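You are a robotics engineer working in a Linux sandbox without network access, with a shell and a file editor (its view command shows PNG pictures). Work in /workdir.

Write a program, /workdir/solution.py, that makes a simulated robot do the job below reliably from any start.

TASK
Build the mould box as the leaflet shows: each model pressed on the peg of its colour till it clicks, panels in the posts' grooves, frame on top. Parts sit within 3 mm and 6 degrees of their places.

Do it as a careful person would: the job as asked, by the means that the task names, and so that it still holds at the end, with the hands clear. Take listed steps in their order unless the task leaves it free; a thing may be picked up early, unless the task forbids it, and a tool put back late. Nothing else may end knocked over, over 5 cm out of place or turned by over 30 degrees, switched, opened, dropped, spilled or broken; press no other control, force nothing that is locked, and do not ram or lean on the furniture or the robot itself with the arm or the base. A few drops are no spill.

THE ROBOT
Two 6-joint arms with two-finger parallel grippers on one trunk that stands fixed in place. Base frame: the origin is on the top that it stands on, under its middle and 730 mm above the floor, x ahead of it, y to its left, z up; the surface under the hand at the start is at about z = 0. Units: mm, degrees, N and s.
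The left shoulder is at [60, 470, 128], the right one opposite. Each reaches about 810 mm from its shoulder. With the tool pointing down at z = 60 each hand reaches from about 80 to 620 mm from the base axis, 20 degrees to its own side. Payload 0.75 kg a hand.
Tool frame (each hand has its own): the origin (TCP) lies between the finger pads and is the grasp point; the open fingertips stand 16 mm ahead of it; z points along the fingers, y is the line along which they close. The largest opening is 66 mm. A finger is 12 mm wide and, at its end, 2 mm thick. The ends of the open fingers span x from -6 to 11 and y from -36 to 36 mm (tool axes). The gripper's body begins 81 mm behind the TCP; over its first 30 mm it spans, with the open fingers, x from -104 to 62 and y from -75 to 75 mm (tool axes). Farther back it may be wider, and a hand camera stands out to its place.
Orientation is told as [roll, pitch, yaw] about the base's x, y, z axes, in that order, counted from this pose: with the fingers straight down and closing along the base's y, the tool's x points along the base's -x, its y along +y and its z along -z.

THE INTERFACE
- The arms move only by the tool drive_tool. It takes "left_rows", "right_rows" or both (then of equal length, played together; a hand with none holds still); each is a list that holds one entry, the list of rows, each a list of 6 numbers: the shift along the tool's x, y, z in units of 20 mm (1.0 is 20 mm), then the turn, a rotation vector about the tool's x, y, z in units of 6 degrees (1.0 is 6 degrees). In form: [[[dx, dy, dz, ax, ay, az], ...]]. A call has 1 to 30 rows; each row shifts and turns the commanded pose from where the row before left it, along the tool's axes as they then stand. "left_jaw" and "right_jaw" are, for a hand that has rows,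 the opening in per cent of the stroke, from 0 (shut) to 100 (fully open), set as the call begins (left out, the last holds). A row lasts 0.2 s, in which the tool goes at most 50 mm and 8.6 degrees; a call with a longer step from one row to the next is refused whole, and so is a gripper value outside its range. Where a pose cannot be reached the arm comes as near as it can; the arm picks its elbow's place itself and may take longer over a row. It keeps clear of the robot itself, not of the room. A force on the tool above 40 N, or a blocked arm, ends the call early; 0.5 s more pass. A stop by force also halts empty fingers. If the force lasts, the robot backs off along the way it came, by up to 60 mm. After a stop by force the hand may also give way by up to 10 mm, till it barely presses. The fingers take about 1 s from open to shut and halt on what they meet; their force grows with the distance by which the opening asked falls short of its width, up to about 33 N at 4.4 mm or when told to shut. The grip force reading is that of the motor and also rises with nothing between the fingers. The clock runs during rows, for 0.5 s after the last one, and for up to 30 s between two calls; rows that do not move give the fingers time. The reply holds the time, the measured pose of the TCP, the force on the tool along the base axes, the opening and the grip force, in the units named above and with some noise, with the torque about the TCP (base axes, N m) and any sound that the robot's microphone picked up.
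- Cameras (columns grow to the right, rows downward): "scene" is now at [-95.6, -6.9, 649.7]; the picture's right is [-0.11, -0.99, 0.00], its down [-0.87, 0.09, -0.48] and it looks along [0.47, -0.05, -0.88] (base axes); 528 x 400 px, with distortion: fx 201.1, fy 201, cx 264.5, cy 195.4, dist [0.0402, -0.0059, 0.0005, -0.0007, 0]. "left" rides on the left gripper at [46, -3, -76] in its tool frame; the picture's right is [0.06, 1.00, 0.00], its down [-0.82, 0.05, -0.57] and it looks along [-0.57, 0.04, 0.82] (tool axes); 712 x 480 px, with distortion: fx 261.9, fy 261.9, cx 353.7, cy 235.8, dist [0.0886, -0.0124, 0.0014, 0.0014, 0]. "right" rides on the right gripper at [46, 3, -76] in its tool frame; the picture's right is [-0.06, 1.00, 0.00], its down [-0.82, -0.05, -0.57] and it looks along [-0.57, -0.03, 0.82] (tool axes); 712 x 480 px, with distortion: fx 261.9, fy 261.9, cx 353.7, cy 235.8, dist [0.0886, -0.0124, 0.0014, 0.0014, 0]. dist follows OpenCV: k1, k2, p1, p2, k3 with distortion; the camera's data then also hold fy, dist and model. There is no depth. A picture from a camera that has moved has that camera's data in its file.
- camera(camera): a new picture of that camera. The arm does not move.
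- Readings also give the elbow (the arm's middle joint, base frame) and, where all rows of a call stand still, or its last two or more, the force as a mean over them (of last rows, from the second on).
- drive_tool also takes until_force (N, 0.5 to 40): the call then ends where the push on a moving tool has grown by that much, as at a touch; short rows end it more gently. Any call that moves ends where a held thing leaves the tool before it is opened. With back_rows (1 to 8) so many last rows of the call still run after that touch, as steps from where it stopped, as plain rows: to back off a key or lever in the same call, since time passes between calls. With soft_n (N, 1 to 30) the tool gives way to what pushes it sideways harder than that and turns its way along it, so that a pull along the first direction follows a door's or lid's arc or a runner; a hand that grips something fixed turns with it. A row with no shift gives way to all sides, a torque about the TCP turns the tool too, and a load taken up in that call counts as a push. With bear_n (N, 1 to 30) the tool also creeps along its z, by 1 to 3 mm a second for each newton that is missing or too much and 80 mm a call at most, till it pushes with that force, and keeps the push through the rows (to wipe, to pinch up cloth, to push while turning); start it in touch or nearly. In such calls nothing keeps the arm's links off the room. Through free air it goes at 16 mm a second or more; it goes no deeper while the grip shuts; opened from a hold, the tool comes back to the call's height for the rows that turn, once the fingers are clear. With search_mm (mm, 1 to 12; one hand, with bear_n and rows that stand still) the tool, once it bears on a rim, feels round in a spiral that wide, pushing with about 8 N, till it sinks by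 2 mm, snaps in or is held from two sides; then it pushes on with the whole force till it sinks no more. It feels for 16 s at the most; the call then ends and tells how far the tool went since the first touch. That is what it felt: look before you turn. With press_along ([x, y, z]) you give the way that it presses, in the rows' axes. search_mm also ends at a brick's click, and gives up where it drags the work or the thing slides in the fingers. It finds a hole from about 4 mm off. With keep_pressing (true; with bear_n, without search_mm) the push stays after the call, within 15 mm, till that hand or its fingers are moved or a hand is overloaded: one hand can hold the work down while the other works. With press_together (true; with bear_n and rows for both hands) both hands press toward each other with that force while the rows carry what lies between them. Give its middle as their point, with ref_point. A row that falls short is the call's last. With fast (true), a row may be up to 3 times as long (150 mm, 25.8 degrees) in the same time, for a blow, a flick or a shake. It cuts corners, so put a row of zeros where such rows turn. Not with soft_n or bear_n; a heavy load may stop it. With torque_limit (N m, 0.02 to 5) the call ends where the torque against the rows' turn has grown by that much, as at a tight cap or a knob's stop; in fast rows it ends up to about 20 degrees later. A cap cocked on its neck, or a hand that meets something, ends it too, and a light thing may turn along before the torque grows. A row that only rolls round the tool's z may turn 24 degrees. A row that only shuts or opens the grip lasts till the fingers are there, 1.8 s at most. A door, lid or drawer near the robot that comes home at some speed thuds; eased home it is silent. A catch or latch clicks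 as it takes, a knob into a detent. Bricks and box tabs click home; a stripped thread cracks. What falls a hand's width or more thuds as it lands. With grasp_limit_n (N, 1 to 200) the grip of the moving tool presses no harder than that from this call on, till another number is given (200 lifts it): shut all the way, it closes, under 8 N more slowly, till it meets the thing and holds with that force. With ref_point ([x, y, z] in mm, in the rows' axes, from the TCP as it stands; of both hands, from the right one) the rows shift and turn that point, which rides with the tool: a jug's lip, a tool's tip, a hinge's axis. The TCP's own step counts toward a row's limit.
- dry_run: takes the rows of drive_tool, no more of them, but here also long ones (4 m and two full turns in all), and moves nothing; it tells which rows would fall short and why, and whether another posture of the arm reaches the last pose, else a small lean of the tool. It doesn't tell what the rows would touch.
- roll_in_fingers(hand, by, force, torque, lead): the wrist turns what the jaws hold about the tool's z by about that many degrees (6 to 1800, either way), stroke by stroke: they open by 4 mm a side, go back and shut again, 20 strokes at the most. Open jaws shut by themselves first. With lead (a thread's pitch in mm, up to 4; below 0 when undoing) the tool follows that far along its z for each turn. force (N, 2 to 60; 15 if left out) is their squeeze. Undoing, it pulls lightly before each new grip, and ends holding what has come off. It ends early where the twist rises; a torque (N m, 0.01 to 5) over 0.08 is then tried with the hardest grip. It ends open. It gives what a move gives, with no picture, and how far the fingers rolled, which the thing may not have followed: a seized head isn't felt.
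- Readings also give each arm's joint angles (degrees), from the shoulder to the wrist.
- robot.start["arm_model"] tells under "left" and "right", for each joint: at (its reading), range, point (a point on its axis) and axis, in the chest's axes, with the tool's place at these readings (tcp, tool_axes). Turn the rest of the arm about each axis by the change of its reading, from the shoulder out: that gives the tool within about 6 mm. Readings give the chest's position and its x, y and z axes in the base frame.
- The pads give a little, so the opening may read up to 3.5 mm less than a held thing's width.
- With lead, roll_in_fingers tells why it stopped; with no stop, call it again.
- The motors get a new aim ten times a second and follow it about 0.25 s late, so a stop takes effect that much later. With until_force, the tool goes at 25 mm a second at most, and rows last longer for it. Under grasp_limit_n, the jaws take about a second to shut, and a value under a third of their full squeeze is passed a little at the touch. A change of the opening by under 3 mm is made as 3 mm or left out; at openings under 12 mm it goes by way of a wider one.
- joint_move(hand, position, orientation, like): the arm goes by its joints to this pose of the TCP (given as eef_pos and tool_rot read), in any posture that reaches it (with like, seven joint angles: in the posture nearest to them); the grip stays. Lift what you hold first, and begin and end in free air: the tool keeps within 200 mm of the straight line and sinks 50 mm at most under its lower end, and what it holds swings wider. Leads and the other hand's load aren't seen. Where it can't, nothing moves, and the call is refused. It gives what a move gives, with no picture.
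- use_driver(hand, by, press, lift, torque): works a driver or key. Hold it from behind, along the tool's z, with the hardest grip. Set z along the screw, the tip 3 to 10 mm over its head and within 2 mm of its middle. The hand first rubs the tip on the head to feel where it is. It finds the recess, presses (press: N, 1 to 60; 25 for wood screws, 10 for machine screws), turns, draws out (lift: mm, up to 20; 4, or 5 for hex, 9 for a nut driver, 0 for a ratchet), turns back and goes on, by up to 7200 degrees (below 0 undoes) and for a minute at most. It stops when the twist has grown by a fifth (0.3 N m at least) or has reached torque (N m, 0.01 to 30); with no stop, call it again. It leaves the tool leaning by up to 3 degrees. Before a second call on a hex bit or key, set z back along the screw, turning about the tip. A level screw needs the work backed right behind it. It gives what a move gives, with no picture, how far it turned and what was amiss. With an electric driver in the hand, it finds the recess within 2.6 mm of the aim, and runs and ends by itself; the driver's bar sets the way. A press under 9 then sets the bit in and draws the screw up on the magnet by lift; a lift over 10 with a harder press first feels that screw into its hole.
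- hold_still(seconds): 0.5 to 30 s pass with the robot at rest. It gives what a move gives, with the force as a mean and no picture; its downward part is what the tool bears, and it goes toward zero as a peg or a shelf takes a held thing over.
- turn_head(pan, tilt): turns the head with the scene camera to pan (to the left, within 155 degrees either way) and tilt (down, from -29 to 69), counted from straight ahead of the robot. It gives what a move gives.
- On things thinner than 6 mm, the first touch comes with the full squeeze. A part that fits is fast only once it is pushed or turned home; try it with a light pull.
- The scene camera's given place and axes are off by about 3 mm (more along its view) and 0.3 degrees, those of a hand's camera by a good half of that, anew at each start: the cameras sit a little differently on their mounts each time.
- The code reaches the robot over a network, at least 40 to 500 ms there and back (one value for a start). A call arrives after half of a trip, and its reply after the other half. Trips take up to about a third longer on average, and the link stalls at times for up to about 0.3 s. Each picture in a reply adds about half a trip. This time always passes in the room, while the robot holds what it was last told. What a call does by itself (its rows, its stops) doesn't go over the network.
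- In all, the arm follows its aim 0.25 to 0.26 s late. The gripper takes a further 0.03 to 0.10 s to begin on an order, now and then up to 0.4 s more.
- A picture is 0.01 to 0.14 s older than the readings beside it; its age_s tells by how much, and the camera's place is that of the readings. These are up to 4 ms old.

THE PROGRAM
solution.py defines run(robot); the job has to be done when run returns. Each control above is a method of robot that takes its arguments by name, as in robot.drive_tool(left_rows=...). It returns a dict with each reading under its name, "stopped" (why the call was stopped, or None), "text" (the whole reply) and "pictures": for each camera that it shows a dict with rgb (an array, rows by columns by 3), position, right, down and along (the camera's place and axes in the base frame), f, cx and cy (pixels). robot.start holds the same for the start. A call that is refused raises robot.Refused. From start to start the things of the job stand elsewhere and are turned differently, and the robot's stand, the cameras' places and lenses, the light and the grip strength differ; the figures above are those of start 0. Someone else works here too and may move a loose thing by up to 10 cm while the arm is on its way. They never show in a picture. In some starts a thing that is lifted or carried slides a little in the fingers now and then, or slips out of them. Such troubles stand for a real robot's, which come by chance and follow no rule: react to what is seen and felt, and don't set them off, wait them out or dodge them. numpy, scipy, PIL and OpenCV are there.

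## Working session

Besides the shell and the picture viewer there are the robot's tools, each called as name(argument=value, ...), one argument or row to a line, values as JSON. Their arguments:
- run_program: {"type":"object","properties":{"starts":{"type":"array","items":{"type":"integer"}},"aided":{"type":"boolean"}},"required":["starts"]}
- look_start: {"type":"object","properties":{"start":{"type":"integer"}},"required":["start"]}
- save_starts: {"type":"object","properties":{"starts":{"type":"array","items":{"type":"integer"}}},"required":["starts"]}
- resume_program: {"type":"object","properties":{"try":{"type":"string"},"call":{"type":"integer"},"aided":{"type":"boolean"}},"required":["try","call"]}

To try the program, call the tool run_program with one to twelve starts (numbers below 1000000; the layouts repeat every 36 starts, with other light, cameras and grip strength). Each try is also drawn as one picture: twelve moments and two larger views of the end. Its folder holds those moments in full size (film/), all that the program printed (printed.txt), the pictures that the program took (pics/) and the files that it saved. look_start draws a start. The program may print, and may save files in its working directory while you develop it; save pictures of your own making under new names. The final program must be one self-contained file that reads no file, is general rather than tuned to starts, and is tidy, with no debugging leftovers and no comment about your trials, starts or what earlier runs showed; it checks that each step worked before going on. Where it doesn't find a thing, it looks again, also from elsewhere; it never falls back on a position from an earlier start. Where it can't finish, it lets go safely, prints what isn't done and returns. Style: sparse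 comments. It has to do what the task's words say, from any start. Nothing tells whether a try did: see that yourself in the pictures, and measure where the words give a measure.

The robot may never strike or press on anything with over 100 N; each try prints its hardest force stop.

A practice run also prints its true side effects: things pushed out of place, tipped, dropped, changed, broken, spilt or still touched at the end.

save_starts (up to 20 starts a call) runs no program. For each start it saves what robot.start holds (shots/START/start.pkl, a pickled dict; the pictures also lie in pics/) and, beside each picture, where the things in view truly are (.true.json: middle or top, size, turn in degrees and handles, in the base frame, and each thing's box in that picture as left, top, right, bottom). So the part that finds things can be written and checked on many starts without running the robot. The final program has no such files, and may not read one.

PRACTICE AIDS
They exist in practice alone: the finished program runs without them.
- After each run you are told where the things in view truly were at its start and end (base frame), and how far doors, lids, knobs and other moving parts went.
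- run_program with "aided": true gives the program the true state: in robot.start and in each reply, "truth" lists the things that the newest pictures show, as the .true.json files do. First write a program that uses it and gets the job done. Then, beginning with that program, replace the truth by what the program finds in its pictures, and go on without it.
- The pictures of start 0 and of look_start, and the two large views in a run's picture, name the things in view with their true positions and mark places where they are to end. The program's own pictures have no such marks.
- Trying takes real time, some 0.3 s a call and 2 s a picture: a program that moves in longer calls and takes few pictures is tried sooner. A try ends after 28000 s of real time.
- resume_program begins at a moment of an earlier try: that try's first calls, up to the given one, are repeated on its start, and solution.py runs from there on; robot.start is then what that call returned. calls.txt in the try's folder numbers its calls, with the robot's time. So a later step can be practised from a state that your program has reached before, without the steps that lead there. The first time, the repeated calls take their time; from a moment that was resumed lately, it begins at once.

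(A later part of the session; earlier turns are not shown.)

```bash
cd /workdir; ls; wc -l src/*.py; cat dev/tail.py; cat dev/build.py
```

```text
__pycache__
dev
pics
runs
shots
solution.py
src
src_017
src_019
src_020
src_024
src_025
src_026
src_027
src_028
src_029
src_030
start0
view
   137 src/a_math.py
   137 src/b_shape.py
   210 src/c_parts.py
   286 src/d_view.py
   249 src/e_plan.py
   216 src/f_arm.py
   263 src/g_job.py
   255 src/h_work.py
   269 src/i_job.py
  2022 total


# ======== development only
import os as _os, threading as _th, pickle as _pk, time as _tm, traceback as _tb
np.set_printoptions(precision=2, suppress=True, linewidth=200)
_S = dict(t=0.0, n=0, pic=0, truth=None, fails=0, log=None, shown=0)


def _fmt(a):
    if isinstance(a, float):
        return f"{a:.2f}"
    if isinstance(a, (list, tuple)):
        return "[" + ", ".join(map(_fmt, a)) + "]"
    return str(a)


def note(*a):
    if _S["log"] is None:
        _S["log"] = open("log.txt", "w")
    _S["log"].write(f"{_S['n']:4d} {_S['t']:6.1f} " + " ".join(map(_fmt, a)) + "\n")
    _S["log"].flush()


def trace(arm, reply, n):
    extra = [l for l in reply["text"].split("\n") if not any(l.startswith(k) for k in ("time", "left_", "right_", "left joints", "right joints", "chest", "head"))]
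    note("   .", arm.side[0], n, arm.T[:3, 3].round(1), "F", arm.force, "w", arm.width, reply["stopped"] or "", *extra)


def lags(arm, lag, way, steps, free, posture):
    _pk.dump((arm.sign, _S["n"], arm.reading, lag, way, steps.sum(0), steps[-1], free, posture - arm.q, arm.bias.copy(), arm.play.copy(), arm.force), _S.setdefault("lags", None) or _S.__setitem__("lags", open("lags.pkl", "wb")) or _S["lags"])
    _S["lags"].flush()
    note("   . short", posture - arm.q, "way", way.astype(int), "cart", change(arm.T, forward(arm.sign, posture)))


def show(view, name, shape, found, but, *more):
    _S["shown"] += 1
    note("fit", _S["shown"], name, found.share, round(found.length), found.T[:3, 3], *more)
    uv = view.edges(shape, found.T, but)[1] if found.length else np.zeros((0, 2))
    _pk.dump((_S["n"], _S["cam"], name, found.share, uv), open(f"fit{_S['shown']:03d}.pkl", "wb"))


def check(job):
    names = {"base": "mould base", "post": "corner post", "frame": "tie frame", "long panel": "long side panel", "short panel": "short side panel", "leaflet": "mould box leaflet"}
    out = []
    for thing in job.things:
        true = [t for t in _S["truth"] or [] if t["name"] in (names.get(thing.kind.name, thing.kind.name), "model " + thing.kind.name)]
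        d = min([norm(np.array(t["centre"][:2]) - thing.middle[:2]) for t in true], default=-1)
        out.append(f"{thing.kind.name}{thing.middle.round()}{heading(thing.T[:3, 0]):.0f}:{d:.0f}")
    note("world", *out)


class _Stop(BaseException):
    pass


_KINDS = {k.name: k for k in MODELS + [BASE, POST, FRAME, LEAFLET, LONG, SHORT, RACK]}


class _Saver(_pk.Pickler):
    def persistent_id(self, o):
        if isinstance(o, Kind):
            return "kind:" + o.name
        if isinstance(o, _Spy):
            return "robot"
        if isinstance(o, type) and o in (Job, Arm, Thing, Grip):
            return "class:" + o.__name__

    def reducer_override(self, o):
        if isinstance(o, (Job, Arm, Thing, Grip)):
            return object.__new__, (type(o),), o.__dict__
        return NotImplemented


def _load(robot):
    class Loader(_pk.Unpickler):
        def persistent_load(self, key):
            return robot if key == "robot" else _KINDS[key[5:]] if key.startswith("kind") else globals()[key[6:]]
    path, n = RESUME.split(":")
    _S["n"] = int(n)
    job = Loader(open(f"/workdir/runs/{path}/state{n}.pkl", "rb")).load()
    job.robot = robot
    return job


def checkpoint(job, kind):
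    note("==", kind.name)
    with open(f"state{_S['n']}.pkl", "wb") as f:
        _Saver(f).dump(job)
    if kind.name == STOP_AT:
        raise _Stop


def failed(job, trouble):
    note("!! TROUBLE", type(trouble).__name__, trouble)
    if not isinstance(trouble, Trouble):
        note(_tb.format_exc())
        print("BUG", _tb.format_exc()[-500:])
    _S["fails"] += 1
    if _S["fails"] >= MAX_FAILS:
        raise _Stop


class _Spy:
    def __init__(self, robot):
        self.robot, self.start, self.Refused = robot, robot.start, robot.Refused
        self.file = open("replies.pkl", "wb")
        _pk.dump(dict(robot.start), self.file)

    def __getattr__(self, name):
        def call(**k):
            reply = getattr(self.robot, name)(**k)
            _S["n"] += 1
            _S["t"] = reply.get("time", _S["t"])
            if name == "camera":
                _S["cam"] = k["camera"]
                _S["truth"] = reply.get("truth")
            light = dict(reply)
            light["pictures"] = {c: {**p, "rgb": None} for c, p in reply.get("pictures", {}).items()}
            _pk.dump((name, k, light), self.file)
            self.file.flush()
            return reply
        return call


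_run = run


def run(robot):
    def bite():
        print("WATCHDOG", flush=True)
        _os._exit(3)
    timer = _th.Timer(WATCHDOG, bite)
    timer.daemon = True
    timer.start()
    began = _tm.time()
    try:
        _load(_Spy(robot)).build() if RESUME else _run(_Spy(robot))
    except _Stop:
        print("stopped early")
    except Exception:
        note(_tb.format_exc())
        print(_tb.format_exc()[-700:])
    print("calls", _S["n"], "sim", _S["t"], "real", round(_tm.time() - began), "cpu", round(_tm.process_time()))
import sys,glob
# build.py final | build.py KEY=VALUE ...
text=''.join(open(f).read().rstrip('\n')+'\n\n\n' for f in sorted(glob.glob('/workdir/src/*.py'))).rstrip('\n')+'\n'
if sys.argv[1:]==['final']:
    text=''.join(l for l in text.splitlines(True) if not l.rstrip().endswith('# DBG'))
else:
    o=dict(RESUME='None',SKIP='None',STOP_AT='None',MAX_FAILS='6',WATCHDOG='2400'); o.update(a.split('=') for a in sys.argv[1:])
    text+=open('/workdir/dev/tail.py').read()+''.join(f'{k} = {v if v.isdigit() or v=="None" else repr(v)}\n' for k,v in o.items())
open('/workdir/solution.py','w').write(text); compile(text,'solution.py','exec'); print(len(text.splitlines()),'lines')
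```

```bash
cd /workdir; diff -ru src_030 src -x final.txt -x __pycache__
```

```text
diff -ru -x final.txt -x __pycache__ src_030/c_parts.py src/c_parts.py
--- src_030/c_parts.py	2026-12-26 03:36:32.181720374 +0000
+++ src/c_parts.py	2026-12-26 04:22:52.709520514 +0000
@@ -57,7 +57,7 @@
     return Kind("base", ("purple", 12, [BASE_TOP]), Shape(np.vstack(lines), hulls), bulk)
 
 
-def model_kind(name, colour, profile, tilt, pinch, bulk):
+def model_kind(name, colour, profile, tilts, pinch, bulk):
     def width_at(z):
         return 2 * np.interp(z, *np.array(profile).T[::-1])
 
@@ -70,7 +70,7 @@
     by_ends = [Grip((x, 0, height / 2), rx(side), overhang, height, 1.5 + abs(x) / 3)
                for side in (90, -90) for x, overhang in ((0, 6), (-4, 3), (4, 3))]
     return Kind(name, (colour, 13, [13]), Shape(lathes=[Lathe(profile)], grey=0.4), bulk,
-                rests=(ry(tilt), np.eye(4), rx(180)), same=rz(np.arange(0, 360, 15)), grips=grips,
+                rests=ry([*tilts, 0, 180]), same=rz(np.arange(0, 360, 15)), grips=grips,
                 seats=[shift(PEGS[colour])], entry=PEG, makeshifts=by_foot + by_head + by_ends)
 
 
@@ -139,13 +139,15 @@
 
 
 BASE, POST, FRAME, LEAFLET = base_kind(), post_kind(), frame_kind(), leaflet_kind()
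+POST_PIN = Shape(hulls=POST.shape.hulls[:4], lathes=POST.shape.lathes)
+END_FOR_END = shift(z=WALL + SOCKET) @ rz(90) @ rx(180)
 MODELS = [
     model_kind("cask", "purple", [(8, 0), (8, 9), (9.2, 9), (11.1, 11.5), (12.2, 18), (12.3, 26.2), (11, 33.5),
-                                  (9.2, 35)], 79, 22, [drum(12.1, 0, 35)]),
+                                  (9.2, 35)], (79, 90, 101), 22, [drum(12.1, 0, 35)]),
     model_kind("buoy", "red", [(8, 0), (8, 9), (12.5, 12.2), (13.1, 16), (12.5, 19), (7.2, 21.8), (3.2, 33),
-                               (4.4, 34), (3, 39)], 90, 15.5, [drum(12.8, 0, 21), drum(6.5, 21, 39)]),
+                               (4.4, 34), (3, 39)], (90, 68, 114), 15.5, [drum(12.8, 0, 21), drum(6.5, 21, 39)]),
     model_kind("capstan", "yellow", [(8, 0), (8, 9), (12, 9), (12, 13), (8, 15), (6.1, 22.8), (7, 28), (11.3, 30.4),
-                                     (11.1, 34), (6, 35.5)], 93, 12, [drum(12, 0, 36)]),
+                                     (11.1, 34), (6, 35.5)], (93,), 12, [drum(12, 0, 36)]),
 ]
 LONG = panel_kind("long panel", 63.5, [shift(0, y) for y in (-50, 50)])
 SHORT = panel_kind("short panel", 43.5, [shift(x) @ rz(90) for x in (-70, 70)])
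diff -ru -x final.txt -x __pycache__ src_030/d_view.py src/d_view.py
--- src_030/d_view.py	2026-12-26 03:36:32.181535394 +0000
+++ src/d_view.py	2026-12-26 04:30:18.183424170 +0000
@@ -210,11 +210,11 @@
     return Fit(T, matched(miss - J @ d, strength) @ length / length.sum(), length.sum(), spread)
 
 
-def search(view, shape, poses, span, but=(), axes=(0, 1)):
-    """Slides each of the poses along the two axes by up to span; returns the best place of each, best first."""
+def search(view, shape, poses, span, but=()):
+    """Slides each of the poses along x and y by up to span; returns the best place of each, best first."""
     step = 1.4 * view.scale(poses[0][:3, 3])
     steps = np.arange(-int(span / step), int(span / step) + 1) * step
-    grid = np.array(list(itertools.product(steps, steps))) @ np.eye(3)[list(axes)]
+    grid = np.array(list(itertools.product(steps, steps, [0])))
     ranked = []
     for T in poses:
         points, _, normal, length = view.edges(shape, T, but)
@@ -274,11 +274,11 @@
     return found, found is not stayed
 
 
-def track(view, shape, poses, span, slack, but=(), axes=(0, 1)):
+def track(view, shape, poses, span, slack, but=(), large=False):
     """The best fit near any of the poses; a thing that is large in the picture is first sought in a coarse copy."""
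-    large = shape.radius > 90 * view.scale(apply(poses[0], shape.middle))
+    large = large or shape.radius > 90 * view.scale(apply(poses[0], shape.middle))
     first, fits = view.coarse() if large else view, []
-    for prior in search(first, shape, poses, span, but, axes)[:3]:
+    for prior in search(first, shape, poses, span, but)[:3]:
         T = fit([first], shape, prior, slack, but).T if large else prior
         fits.append(fit([view], shape, T, slack, but, prior))
     return best_of(fits)
diff -ru -x final.txt -x __pycache__ src_030/g_job.py src/g_job.py
--- src_030/g_job.py	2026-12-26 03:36:32.181924034 +0000
+++ src/g_job.py	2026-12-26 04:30:18.185183422 +0000
@@ -109,8 +109,11 @@
         shape, but = self.assembly(thing)
         size = norm(thing.kind.shape.high[:2]) if thing.kind in (BASE, RACK, FRAME, *PANELS) else 18
         step = np.clip(170 * view.scale(np.r_[place, 20]) / size, 4, 12)
-        poses = [shift(*place) @ rz(a) @ rest for rest in rests for a in np.arange(0, 360, step)]
-        found = track(view, shape, poses, 60 if thing.kind is RACK else 6 + 0.3 * thing.kind.patch[1], slack, but)
+        toppled = thing.kind is POST and rests[0][2, 2] < 0.5
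+        span = 60 if thing.kind is RACK else 40 if toppled else 6 + 0.3 * thing.kind.patch[1]
+        poses = [shift(*place) @ rz(a) @ rest for rest in (rests[:1] if toppled else rests)
+                 for a in np.arange(0, 360, step)]
+        found = track(view, shape, poses, span, slack, but, large=toppled)
         twins = [about(apply(found.T, shape.middle), rz(a)) @ found.T for a in (90, 180, 270)]
         found = best_of([found] + [track(view, shape, [T], 3, slack, but) for T in twins if found.length])
         if thing.kind is BASE:
@@ -136,6 +139,12 @@
                     places = [place for place in places if all(norm(place - other) > 20 for other in others)]
                     places = sorted(places, key=lambda place: norm(place - (x, y)))[:2]
                 found = best_of([found] + [self.locate(view, thing, place, rests, slack) for place in places])
+        if kind in MODELS and 0.3 < found.share < kind.sure:
+            propped = fit([view], shape, found.T, (4, 4, 4, 12, 12, 12), but, reaches=(6, 4, 4, 2.5, 2.5, 1.5))
+            found = propped if propped.share > kind.sure + 0.1 else found
+        if kind is POST and found.T[2, 2] < 0.5 and found.length:
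+            ends = [track(view, shape, T @ QUARTERS, 10, slack, but) for T in (found.T, found.T @ END_FOR_END)]
+            found = max(ends, key=lambda end: view.evidence(POST_PIN, end.T, but))
         show(view, kind.name, shape, found, but)  # DBG
         if found.share < FAIR:
             raise Lost(f"the {kind.name} isn't where it was")
diff -ru -x final.txt -x __pycache__ src_030/h_work.py src/h_work.py
--- src_030/h_work.py	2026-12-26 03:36:32.181852304 +0000
+++ src/h_work.py	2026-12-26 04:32:15.435319635 +0000
@@ -136,14 +136,14 @@
                 found = planner.plan(thing.T, source, seats, spots, thing.regrip)
                 best = min(best, found, key=lambda carry: carry.cost)
                 note("plan", kind.name, best.cost, *([best.sign, best.seat, best.goal[:3, 3], "lean", angle_between((thing.T @ best.hold)[:3, 2], (0, 0, -1)), angle_between((best.goal @ best.hold)[:3, 2], (0, 0, -1)), best.onward and angle_between((best.goal @ best.onward.hold)[:3, 2], (0, 0, -1))] if best.grip else []))  # DBG
-        if not np.isfinite(best.cost):
-            raise Trouble(f"no way to bring the {kind.name} to its place")
-        return best
+        return best if np.isfinite(best.cost) else None
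 
     def grasp(self, arm, thing, carry, T):
-        """Goes in from the backed pose and shuts the fingers on the part at T."""
+        """Lines up at the backed pose, goes in and shuts the fingers on the part at T."""
         goal, grip = T @ carry.hold, carry.grip
         try:
+            if abs(apply(inv(arm.T) @ goal, PADS)[1]) > 2:
+                arm.settle(goal @ BACKED, PADS, EVEN, 2)
             arm.glide([goal @ shift(z=-7)], PADS, pace=10)
             arm.settle(goal, PADS, EVEN, 0.9)
         except Unreachable:
diff -ru -x final.txt -x __pycache__ src_030/i_job.py src/i_job.py
--- src_030/i_job.py	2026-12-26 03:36:32.182065674 +0000
+++ src/i_job.py	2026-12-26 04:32:15.436507885 +0000
@@ -196,11 +196,14 @@
         thing = max(waiting, key=lambda part: (part.holder in self.arms, part.holder is self.base, -part.setbacks // 3,
                                                part.studied and not part.holder, abs(part.middle[1])))
         try:
-            if thing.holder in self.arms:
-                return self.deliver(thing.holder, self.plan(thing))
             if not thing.studied and not thing.holder:
                 self.study(thing)
             carry = self.plan(thing)
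+            if thing.holder in self.arms:
+                return self.deliver(thing.holder, carry) if carry else self.put_away(thing.holder)
+            if not carry:
+                thing.studied = thing.holder is not None
+                raise Trouble(f"no way to bring the {kind.name} to its place")
             self.deliver(self.pick(thing, carry), carry)
         except Trouble:
             thing.setbacks += 1
```

```bash
cd /workdir; cat src/g_job.py | grep -v '# DBG$'
```

```text
# ---------------------------------------------------------------- knowing where things are

AREA = (-50, 570, -500, 455)
FAIR = 0.42  # the least share of a shape's edges that a picture has to show
QUARTERS = rz([0, 90, 180, 270])
RESTING = (15, 15, 1.2, 0.6, 0.6, 15)
UNCALIBRATED = (20, 20, 15, 4, 4, 6)
OWN_BULK = [corners_of(piece) for piece in PLINTHS + MAST]


class Lost(Trouble):
    """A thing isn't where it was last seen."""


class Thing:
    """A thing on the table, or on its holder: the base, the slotted block or an arm."""

    def __init__(self, kind, T, holder=None):
        self.kind, self.seat, self.studied, self.share, self.votes = kind, None, False, 1.0, np.zeros(4)
        self.grip, self.gripped, self.taken, self.missed = None, 0.0, None, []
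        self.regrip, self.doubted, self.setbacks = False, False, 0
        self.put(T, holder)

    def put(self, T, holder=None):
        self.holder, self.local = holder, T if holder is None else inv(holder.T) @ T

    @property
    def T(self):
        return self.local if self.holder is None else self.holder.T @ self.local

    @property
    def middle(self):
        return apply(self.T, self.kind.shape.middle)


def aligned(kind, T, like):
    """Of the poses that look the same as T, the one nearest to like."""
    poses = T @ (kind.same if len(kind.shape.lines) else rz(np.arange(360)))
    return poses[np.einsum("kij,ij,i->k", poses[:, :3, :3], like[:3, :3], [1, 1, 20]).argmax()]


class Table:
    """The things on the table, as far as the cameras have shown them."""

    def __init__(self, robot):
        self.robot, self.things, self.phantoms, self.unsure = robot, [], [], True
        self.whites = {name: white_of(picture) for name, picture in robot.start["pictures"].items()}
        self.arms = [Arm(robot, "right"), Arm(robot, "left")]

    def of_kind(self, kind):
        return [thing for thing in self.things if thing.kind is kind]

    def the(self, kind):
        if not self.of_kind(kind):
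            raise Lost(f"no {kind.name} is in sight")
        return self.of_kind(kind)[0]

    @property
    def base(self):
        return self.the(BASE)

    def missing(self):
        return [kind for kind in [BASE, RACK] + ORDER if len(self.of_kind(kind)) < max(len(kind.seats), 1)]

    def other(self, arm):
        return self.arms[arm is self.arms[0]]

    def assembly(self, thing, kinds=ORDER):
        """The shape of the thing with the parts that sit on it, and all these."""
        riders = [other for other in self.things if other.holder is thing and other.kind in kinds]
        if not riders:
            return thing.kind.shape, [thing]
        members = [(thing.kind.shape, np.eye(4))] + [(other.kind.shape, other.local) for other in riders]
        return Group(members), [thing] + riders

    def picture(self, camera):
        return self.robot.camera(camera=camera)["pictures"][camera]

    def furnish(self, view, arms):
        view.blockers = [(arm, finger_shape(arm.width), arm.T) for arm in arms]
        view.blockers += [(thing, thing.kind.shape, thing.T) for thing in self.things]
        return view

    def overview(self):
        picture = self.picture("scene")
        return self.furnish(View(picture, camera_pose(picture), self.whites["scene"]), self.arms)

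    def look(self, arm):
        picture = self.picture(arm.side)
        return self.furnish(View(picture, arm.T @ arm.mount, self.whites[arm.side]), [arm])

    def covered(self, view, but):
        """What of the picture is taken up by the robot and by other known things."""
        hulls = [apply(T, hull) for owner, shape, T in view.blockers if owner not in but for hull in shape.hulls]
        balls = []
        for arm in self.arms:
            balls += [*np.c_[arm_balls(arm.sign, arm.q)], *np.c_[apply(arm.T, BODY[:, :3]), BODY[:, 3]]]
        ahead = [ball for ball in balls if (ball[:3] - view.T[:3, 3]) @ view.T[:3, 2] > 2.5 * ball[3] + 40]
        return view.cover(hulls + OWN_BULK, ahead)

    def candidates(self, view, kind, but, area=AREA):
        """Where the kind's colour shows, best first; it counts for less at the table's rim, where other things lie."""
        spots = view.spots(*kind.patch, area, self.covered(view, but))
        spots = [(score / (1 + (x > 520 or y > 400)), np.array([x, y])) for score, (x, y) in spots]
        return sorted(spots, key=lambda spot: -spot[0])

    def locate(self, view, thing, place, rests, slack=RESTING):
        """The best fit of the thing lying about that place, turned any way."""
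        shape, but = self.assembly(thing)
        size = norm(thing.kind.shape.high[:2]) if thing.kind in (BASE, RACK, FRAME, *PANELS) else 18
        step = np.clip(170 * view.scale(np.r_[place, 20]) / size, 4, 12)
        toppled = thing.kind is POST and rests[0][2, 2] < 0.5
        span = 60 if thing.kind is RACK else 40 if toppled else 6 + 0.3 * thing.kind.patch[1]
        poses = [shift(*place) @ rz(a) @ rest for rest in (rests[:1] if toppled else rests)
                 for a in np.arange(0, 360, step)]
        found = track(view, shape, poses, span, slack, but, large=toppled)
        twins = [about(apply(found.T, shape.middle), rz(a)) @ found.T for a in (90, 180, 270)]
        found = best_of([found] + [track(view, shape, [T], 3, slack, but) for T in twins if found.length])
        if thing.kind is BASE:
            ends = apply(found.T, [(x, y, 2) for x in (PEGS["red"], PEGS["yellow"]) for y in (-6, 6)])
            red, yellow = view.tint("red", ends), view.tint("yellow", ends)
            if (red - yellow) @ [1, 1, -1, -1] < 0:
                found.T = found.T @ rz(180)
        return found

    def seek(self, view, thing, span=9, slack=RESTING):
        """The thing in a hand's picture: where it was, or else anywhere near."""
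        (shape, but), kind, found = self.assembly(thing), thing.kind, Fit(thing.T)
        if thing.studied:
            poses = [about(thing.middle, rz(a)) @ thing.T for a in (0, -3, 3, -6, 6)]
            found = track(view, shape, poses, span, slack, but)
        x, y, _ = thing.middle
        for rests in (kind.rests[:1], kind.rests[1:]):
            if found.share < kind.sure and rests and thing.holder is None:
                area = max(x - 140, AREA[0]), min(x + 140, AREA[1]), max(y - 140, AREA[2]), min(y + 140, AREA[3])
                places = [place for score, place in self.candidates(view, kind, but, area)[:3] if score > 0.06]
                if kind is POST:
                    others = [other.middle[:2] for other in self.of_kind(POST) if other is not thing]
                    places = [place for place in places if all(norm(place - other) > 20 for other in others)]
                    places = sorted(places, key=lambda place: norm(place - (x, y)))[:2]
                found = best_of([found] + [self.locate(view, thing, place, rests, slack) for place in places])
        if kind in MODELS and 0.3 < found.share < kind.sure:
            propped = fit([view], shape, found.T, (4, 4, 4, 12, 12, 12), but, reaches=(6, 4, 4, 2.5, 2.5, 1.5))
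            found = propped if propped.share > kind.sure + 0.1 else found
        if kind is POST and found.T[2, 2] < 0.5 and found.length:
            ends = [track(view, shape, T @ QUARTERS, 10, slack, but) for T in (found.T, found.T @ END_FOR_END)]
            found = max(ends, key=lambda end: view.evidence(POST_PIN, end.T, but))
        if found.share < FAIR:
            raise Lost(f"the {kind.name} isn't where it was")
        found.T = aligned(kind, found.T, thing.T)
        return found

    def see_base(self, view):
        """The base's pose as this picture has it, which also takes up what the calibration leaves."""
        base, slack = self.base, (4, 4, 1.5, 0.5, 0.5, 1.5)
        for shape, but in (self.assembly(base), self.assembly(base, MODELS)):
            found = best_of([fit([view], shape, base.T, slack, but), track(view, shape, [base.T], 8, slack, but)])
            if found.share > FAIR:
                base.put(levelled(found.T, BASE_TOP))
                return found.T
        raise Lost("the base isn't where it was")

    def weigh_grooves(self, view, post, T):
        """Adds this view's word on which way the post's grooves face; tells whether that has turned it."""
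        twins = [fit([view], POST.shape, twin, (1, 1, 1, 0.6, 0.6, 2), [post], reaches=(2.5, 1.5, 1.5))
                 for twin in T @ QUARTERS]
        post.votes += [view.evidence(POST.shape, twin.T, [post]) for twin in twins]
        best = post.votes.argmax()
        post.local, post.votes = post.local @ QUARTERS[best], np.roll(post.votes, -best)
        return best != 0

    def sight(self, view, thing):
        """Brings the thing's pose up to date; tells how far off that was."""
        holder, before = thing.holder, thing.T
        if holder:
            self.see_base(view) if holder.kind is BASE else self.sight(view, holder)
            before = thing.T
            found = fit([view], thing.kind.shape, before, (1.5, 1.5, 0.7, 1, 1, 1), [thing])
            thing.put(found.T if found.share > FAIR else before, holder)
        else:
            found = self.seek(view, thing)
            thing.put(found.T)
        if thing.kind is POST:
            thing.put(min(thing.T @ QUARTERS, key=lambda T: norm(change(before, T))), holder)
            thing.votes *= norm(change(before, thing.T)) < 10
            self.weigh_grooves(view, thing, thing.T)
        thing.studied, thing.share = True, found.share
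        return change(before, thing.T)

    def survey_large(self, view, kind):
        known = self.of_kind(kind)
        if known and known[0].holder:
            return
        thing = known[0] if known else Thing(kind, shift(x=-900))
        if not known:
            self.things += [thing] + [Thing(panel, thing.T @ T, thing) for panel, T in SLOTS if kind is RACK]
        shape, but = self.assembly(thing)
        if kind is LEAFLET:
            found = track(view, shape, [shift(480, -40) @ rz(a) for a in range(-9, 10, 3)], 180, RESTING, self.things)
        else:
            places = [place for _, place in self.candidates(view, kind, but)[:3]]
            found = best_of(self.locate(view, thing, place, kind.rests) for place in places)
        if found.share < 0.3:
            if not known:
                self.things = [other for other in self.things if other not in but]
        elif not known or norm(change(thing.T, aligned(kind, found.T, thing.T))) > 9:
            thing.put(levelled(found.T, kind.rests[0][2, 3]))
            thing.studied = True

    def survey_small(self, view, kind, least, loose=()):
        """Adds the likeliest places for parts that are missing, and forgets those of the loose that aren't there."""
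        wanted = len(kind.seats) - len(self.of_kind(kind)) + len(loose)
        places = [place for score, place in self.candidates(view, kind, loose)
                  if score > least and all(norm(place - other) > 15 for other in self.phantoms)][:wanted]
        for thing in loose:
            near = [place for place in places if norm(place - thing.middle[:2]) < 16]
            if near:
                places = [place for place in places if place is not near[0]]
            else:
                self.things.remove(thing)
        self.things += [Thing(kind, shift(*place) @ kind.rests[0]) for place in places]

    def survey(self):
        view = self.overview()
        for kind in (LEAFLET, BASE, RACK, FRAME):
            self.survey_large(self.furnish(view, self.arms), kind)
        for kind in ORDER[:-1]:
            loose = [thing for thing in self.of_kind(kind) if thing.holder is None]
            self.survey_small(self.furnish(view, self.arms), kind, 0.07, loose)

    def bulk(self, but=None):
        pieces = [piece for thing in self.things if thing is not but for piece in moved(thing.T, thing.kind.bulk)]
        if not self.of_kind(LEAFLET):
            pieces += [box(-100, 600, -500, 500, 0, 80)]
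            pieces += moved(shift(435) @ ry(26.5), [box(0, 200, -300, 400, 0, 310)])
        return MAST + SURROUNDINGS + pieces

    def space(self, arm, but=None, as_is=False):
        """The arm's room, with the other arm parked or else as it is."""
        other = self.other(arm)
        if as_is and not other.parked:
            beside = [drum(r, z - r, z + r, x, y) for x, y, z, r in limb_at(other.sign, other.q, other.span)]
        else:
            beside = [box(190, 410, 385 * arm.sign, 555 * arm.sign, 200, 480)]
        return Space(arm, self.bulk(but or arm.held) + beside)

    def free_spots(self, thing, rests):
        """Places to set the thing down, with a penalty for each."""
        kind = thing.kind
        cells = np.array([(x, y, 20.0) for x in range(90, 480, 40) for y in range(-320, 330, 40)])
        gaps = Bulk(self.bulk(thing) + PLINTHS).gap(cells[:, None], norm(kind.shape.high[None, :2], axis=1))
        turned = [rz(a) @ rest for rest in rests for a in range(0, 180 if kind is FRAME else 360, 45)]
        aim = (thing.middle[:2] + self.base.middle[:2]) / 2
        spots = [(norm(cell[:2] - aim) / 300 + (40 - gap) / 30 + 0.3 * RANDOM.random(), shift(*cell[:2]) @ rest)
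                 for cell, gap in zip(cells, gaps) if gap > 22 for rest in turned + [np.eye(4)] * (kind in MODELS)]
        return sorted(spots, key=lambda spot: spot[0])[:150]
```

```bash
cd /workdir; cat src/h_work.py | grep -v '# DBG$'
```

```text
# ---------------------------------------------------------------- looking, taking and carrying

EVEN = (1, 1, 1, 0.5, 0.5, 0.5)
PADS = (PAD_MIDDLE, 0, 8)


class Bench(Table):
    def travel(self, arm, goal, opening=None, short=0.0):
        """Up, across and down to the goal, or to short above it."""
        space, load = self.space(arm, as_is=True), None
        widest = max(arm.opening, opening or 0)
        if arm.held:
            points = np.vstack([arm.held.kind.shape.lines[:, :3], arm.held.kind.shape.corners])
            points = apply(arm.held.local, points[::len(points) // 60 + 1])
            load, widest = np.c_[points, np.full(len(points), 2.0)], arm.span
        up, over = space.above(arm.T, widest), space.above(goal, widest)
        route = space.route(inverse(arm.sign, up), inverse(arm.sign, over), widest, load)
        legs = [line(arm.sign, arm.T, up), route, line(arm.sign, over, shift(z=min(short, (over - goal)[2, 3])) @ goal)]
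        arm.parked = False
        if opening is not None and opening > arm.opening:
            arm.follow([legs.pop(0)])
        arm.follow(legs, opening)

    def park(self, arm):
        if not arm.parked:
            self.travel(arm, shift(300, -470 * arm.sign, 220) @ DOWN)
            arm.parked = True

    def use(self, sign):
        arm = self.arms[sign < 0]
        self.park(self.other(arm))
        return arm

    def look_round(self):
        """Surveys the table with the arms parked; for what is missing, from other angles and with the hands."""
        for arm in sorted(self.arms, key=lambda arm: arm.held is not None):
            self.park(arm)
        for pan, tilt in ((0, 60), (-14, 52), (14, 67)):
            self.robot.turn_head(pan=pan, tilt=tilt)
            self.survey()
            if not self.missing():
                return
        for x, y in ((370, 200), (140, 200), (140, -200), (370, -200)):
            if self.missing() and not any(arm.held for arm in self.arms):
                view = self.view_of(np.array([x, y, 0]), 200, [])
                for kind in self.missing():
                    if kind in (BASE, RACK, FRAME):
                        self.survey_large(view, kind)
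                    else:
                        self.survey_small(view, kind, 0.15)
        if self.missing():
            self.phantoms.clear()

    def calibrate(self, arm, marks):
        """Learns the arm's joint offsets and its camera's seat from views of things whose shapes are known."""
        self.use(arm.sign)
        places, sightings, taken, space = {mark: mark.T for mark in marks}, [], [], self.space(arm)
        options = {mark: [option for distance in (115, 165) for option in
                          zip(*space.viewpoints(mark.middle, distance, (0, 18, 34, 48), 35))] for mark in marks}
        for mark in [marks[i] for i in (0, 0, 1, 1, 1, 0, 0, 0, 1, 1)]:
            if not options[mark]:
                continue

            def worth(option):
                T, q = option
                novelty = min([norm((q - other) * [0.7, 1, 1, 0.8, 1, 0.45]) for other in taken], default=T[2, 3] / 2)
                lean = angle_between(T[:3, 2], (0, 0, -1))
                return min(novelty, 110) - 0.12 * abs(q - arm.q).max() - 1.1 * max(0, lean - 20)

            T, q = max(options[mark], key=worth)
            taken.append(q)
            self.travel(arm, T, 66)
            view = self.look(arm)
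            try:
                found = self.seek(view, mark, 40 if len(sightings) < 2 else 20, UNCALIBRATED)
            except Lost:
                continue
            if norm(change(mark.T, found.T) * [1, 1, 1, 3, 3, 3]) > 55:
                sightings = [sighting for sighting in sightings if sighting[0] is not mark]
                places[mark] = levelled(found.T, mark.T[2, 3])
            weight = inv(np.linalg.cholesky(found.spread + np.diag(np.repeat([0.3, 0.1], 3) ** 2)))
            sightings.append((mark, arm.reading, inv(view.T) @ found.T, weight))
            arm.offsets, arm.mount, solved, misses = calibration(arm, sightings, places)
            for thing, T in solved.items():
                thing.put(T)
            if len(sightings) >= 7:
                break
        if len(sightings) < 5 or np.sort(misses)[-2] > 4:
            arm.offsets, arm.mount = np.zeros(6), arm.nominal_mount
            raise Lost(f"the {arm.side} arm's views don't agree")
        arm.calibrated = True

    def view_of(self, target, distance, shun):
        """Brings an empty hand's camera to look at the target, from another side than the postures in shun."""
        options = []
        for arm in (arm for arm in self.arms if not arm.held):
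            for T, q in zip(*self.space(arm).viewpoints(target, distance, (0, 18, 34, 48))):
                cost = angle_between(T[:3, 2], (0, 0, -1)) / 14 + abs(q[5]) / 120 + abs(q - arm.q).max() / 200
                cost += arm.parked + norm(target[:2] - (60, -470 * arm.sign)) / 150 + max(0, 1 - within_limits(q) / 15)
                options.append((cost + sum(4 * (norm(q - other) < 70) for other in shun), arm, T, q))
        if not options:
            raise Lost("no hand can get a view there")
        _, arm, T, q = min(options, key=lambda option: option[0])
        shun.append(q)
        self.travel(self.use(arm.sign), T, 66)
        return self.look(arm)

    def study(self, thing):
        """Finds the thing's exact pose; what doesn't look like it from two sides is forgotten."""
        shun = []
        for last in (False, True):
            try:
                self.sight(self.view_of(thing.middle, 75 + thing.kind.shape.radius, shun), thing)
            except Lost:
                continue
            if last or thing.share >= thing.kind.sure:
                return
            thing.studied = False
        self.phantoms.append(thing.middle[:2])
        self.things.remove(thing)
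        raise Lost(f"the {thing.kind.name} isn't where it seemed to be")

    def plan(self, thing):
        kind, arm, best = thing.kind, thing.holder, Carry(np.inf)
        lying = max(kind.rests, key=lambda rest: rest[2, :3] @ thing.T[2, :3])
        spots = self.free_spots(thing, kind.rests[:1] + [lying] * (kind is POST and lying is not kind.rests[0]))
        filled = [other.seat for other in self.of_kind(kind)]
        seats = {i: self.base.T @ T for i, T in enumerate(kind.seats) if i not in filled}
        present = [thing.grip.altered(T=inv(thing.local))] if arm in self.arms else []
        for grips in (kind.grips, kind.grips + kind.makeshifts):
            if best.cost > 2 * RELAY:
                grips = [grip.altered(cost=grip.cost + 4 * sum(T is grip.T for T in thing.missed)) for grip in grips]
                planner = Planner(kind, [self.space(each, thing) for each in self.arms], grips + present)
                source = planner.holding(arm.sign, thing.T) if present else planner.table(thing.T, 40)
                found = planner.plan(thing.T, source, seats, spots, thing.regrip)
                best = min(best, found, key=lambda carry: carry.cost)
        return best if np.isfinite(best.cost) else None

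    def grasp(self, arm, thing, carry, T):
        """Lines up at the backed pose, goes in and shuts the fingers on the part at T."""
        goal, grip = T @ carry.hold, carry.grip
        try:
            if abs(apply(inv(arm.T) @ goal, PADS)[1]) > 2:
                arm.settle(goal @ BACKED, PADS, EVEN, 2)
            arm.glide([goal @ shift(z=-7)], PADS, pace=10)
            arm.settle(goal, PADS, EVEN, 0.9)
        except Unreachable:
            if norm(change(arm.T, goal)) > 4:
                raise
        if grip.on_table:
            arm.glide([shift(z=-3) @ goal], PADS, pace=2, free=False)
        arm.jaws(0)
        if abs(arm.width + 1.2 - grip.width) > grip.slack:
            thing.missed.append(grip.T)
            arm.jaws(grip.opening)
            arm.glide([arm.T @ BACKED], PADS, free=False)
            thing.studied = thing.holder is not None
            raise Trouble(f"the fingers missed the {thing.kind.name}")
        slid = untwist(inv(arm.T) @ goal) * [1, 0, 1, 0, 1, 0]
        thing.holder, thing.local, thing.gripped, thing.grip = arm, twist(slid) @ inv(carry.hold), arm.width, grip
        arm.held, thing.taken, thing.regrip, thing.doubted = thing, thing.local, False, False

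    def pick(self, thing, carry):
        arm, before, kind = self.use(carry.sign), thing.T, thing.kind
        self.travel(arm, before @ carry.hold @ BACKED, carry.grip.opening)
        view = self.look(arm)
        try:
            if norm(self.sight(view, thing)[:3]) < 5 and kind in MODELS:
                thing.put(fit([view], kind.shape, thing.T, (1, 1, 0.8, 0.6, 0.6, 2), [thing], before).T, thing.holder)
        except Lost:
            if not thing.doubted or thing.holder:
                thing.studied, thing.doubted = thing.holder is not None, True
                raise
        off = change(before @ carry.hold, thing.T @ carry.hold)
        if max(norm(off[:3]), norm(off[3:])) > 12 or thing.share < kind.sure - 0.05 and not thing.doubted:
            thing.studied, thing.doubted = thing.holder is not None, True
            raise Trouble(f"the {kind.name} doesn't lie as it did")
        self.grasp(arm, thing, carry, thing.T)
        arm.glide([shift(z=24) @ arm.T], PADS, pace=6, free=not carry.grip.on_table)
        return arm

    def pass_over(self, giver, carry):
        """Passes the held part to the other hand in mid air."""
        thing, onward, taker = giver.held, carry.onward, self.other(giver)
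        self.travel(self.use(giver.sign), carry.goal @ inv(thing.local))
        swung, opening = self.check_hold(self.look(giver), giver), thing.grip.opening
        gap = gap_between(hand_at(giver.T, opening), hand_at(thing.T @ onward.hold, onward.grip.opening))
        if abs(swung) > 10 or gap < 8:
            raise Trouble(f"the {thing.kind.name} has slid in the fingers")
        self.travel(taker, thing.T @ onward.hold @ BACKED, onward.grip.opening)
        view = self.furnish(self.look(taker), self.arms).in_hand(taker.T)
        found = track(view, thing.kind.shape, [inv(taker.T) @ thing.T], 5, (2, 3, 2, 1.5, 1.5, 1.5), [thing])
        self.grasp(taker, thing, onward, taker.T @ found.T if found.share > FAIR else thing.T)
        giver.held = None
        giver.jaws(opening)
        giver.glide([giver.T @ shift(z=-45)], PADS, free=False)

    def check_hold(self, view, arm):
        """Measures how the part sits in the fingers; tells by how many degrees it has swung."""
        thing, own = arm.held, view.in_hand(arm.T)
        if thing.kind in PANELS:
            others = [apply(other.T, other.kind.shape.corners)
                      for other in self.things if other.kind in PANELS and other is not thing]
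            found, slid = refit_held(own, thing, (0.5, 1, 0.5, 1, 0.5, 1), edge_on_handicap(view, arm.T, thing, others))
        else:
            found, slid = refit_held(own, thing, (1.5, 1, 1, 1, 2, 1))
        swung = untwist(found.T @ inv(thing.local))[4]
        if found.share > 0.2:
            thing.local, thing.taken = found.T, found.T if slid else thing.taken
        self.furnish(view, [arm])
        if thing.kind is POST and self.weigh_grooves(view, thing, thing.T):
            thing.taken = thing.local
            raise Trouble("the post's grooves face another way than it seemed")
        return swung

    def lead(self, arm, poses, **how):
        """Takes the held part through the poses."""
        local = arm.held.local
        arm.glide([T @ inv(local) for T in poses], local[:3, 3], **how)

    def bring(self, arm, T, tolerance=1.0):
        local = arm.held.local
        arm.settle(T @ inv(local), local[:3, 3], arm.held.kind.weight, tolerance)

    def let_go(self, arm, T, holder=None):
        thing, arm.held = arm.held, None
        thing.put(T, holder)
        arm.relax()
        arm.jaws(thing.grip.opening)
        arm.glide([shift(z=34) @ arm.T], PADS, pace=9)

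    def set_down(self, arm, goal):
        thing = arm.held
        self.travel(arm, shift(z=22) @ goal @ inv(thing.local))
        self.check_hold(self.look(arm), arm)
        self.bring(arm, shift(z=5) @ goal)
        self.lead(arm, [shift(z=-3) @ goal], pace=2.5, free=False)
        self.let_go(arm, goal)
        self.sight(self.look(arm), thing)

    def put_away(self, arm):
        """Sets the held part down on any free place."""
        thing = arm.held
        spots = self.free_spots(thing, thing.kind.rests)
        goals = np.array([spot @ same for _, spot in spots for same in thing.kind.same])
        costs = self.space(self.use(arm.sign)).rate(goals @ inv(thing.local), thing.grip.opening, 40)
        if not np.isfinite(costs.min()):
            raise Trouble(f"no free place for the {thing.kind.name}")
        self.set_down(arm, goals[costs.argmin()])
```

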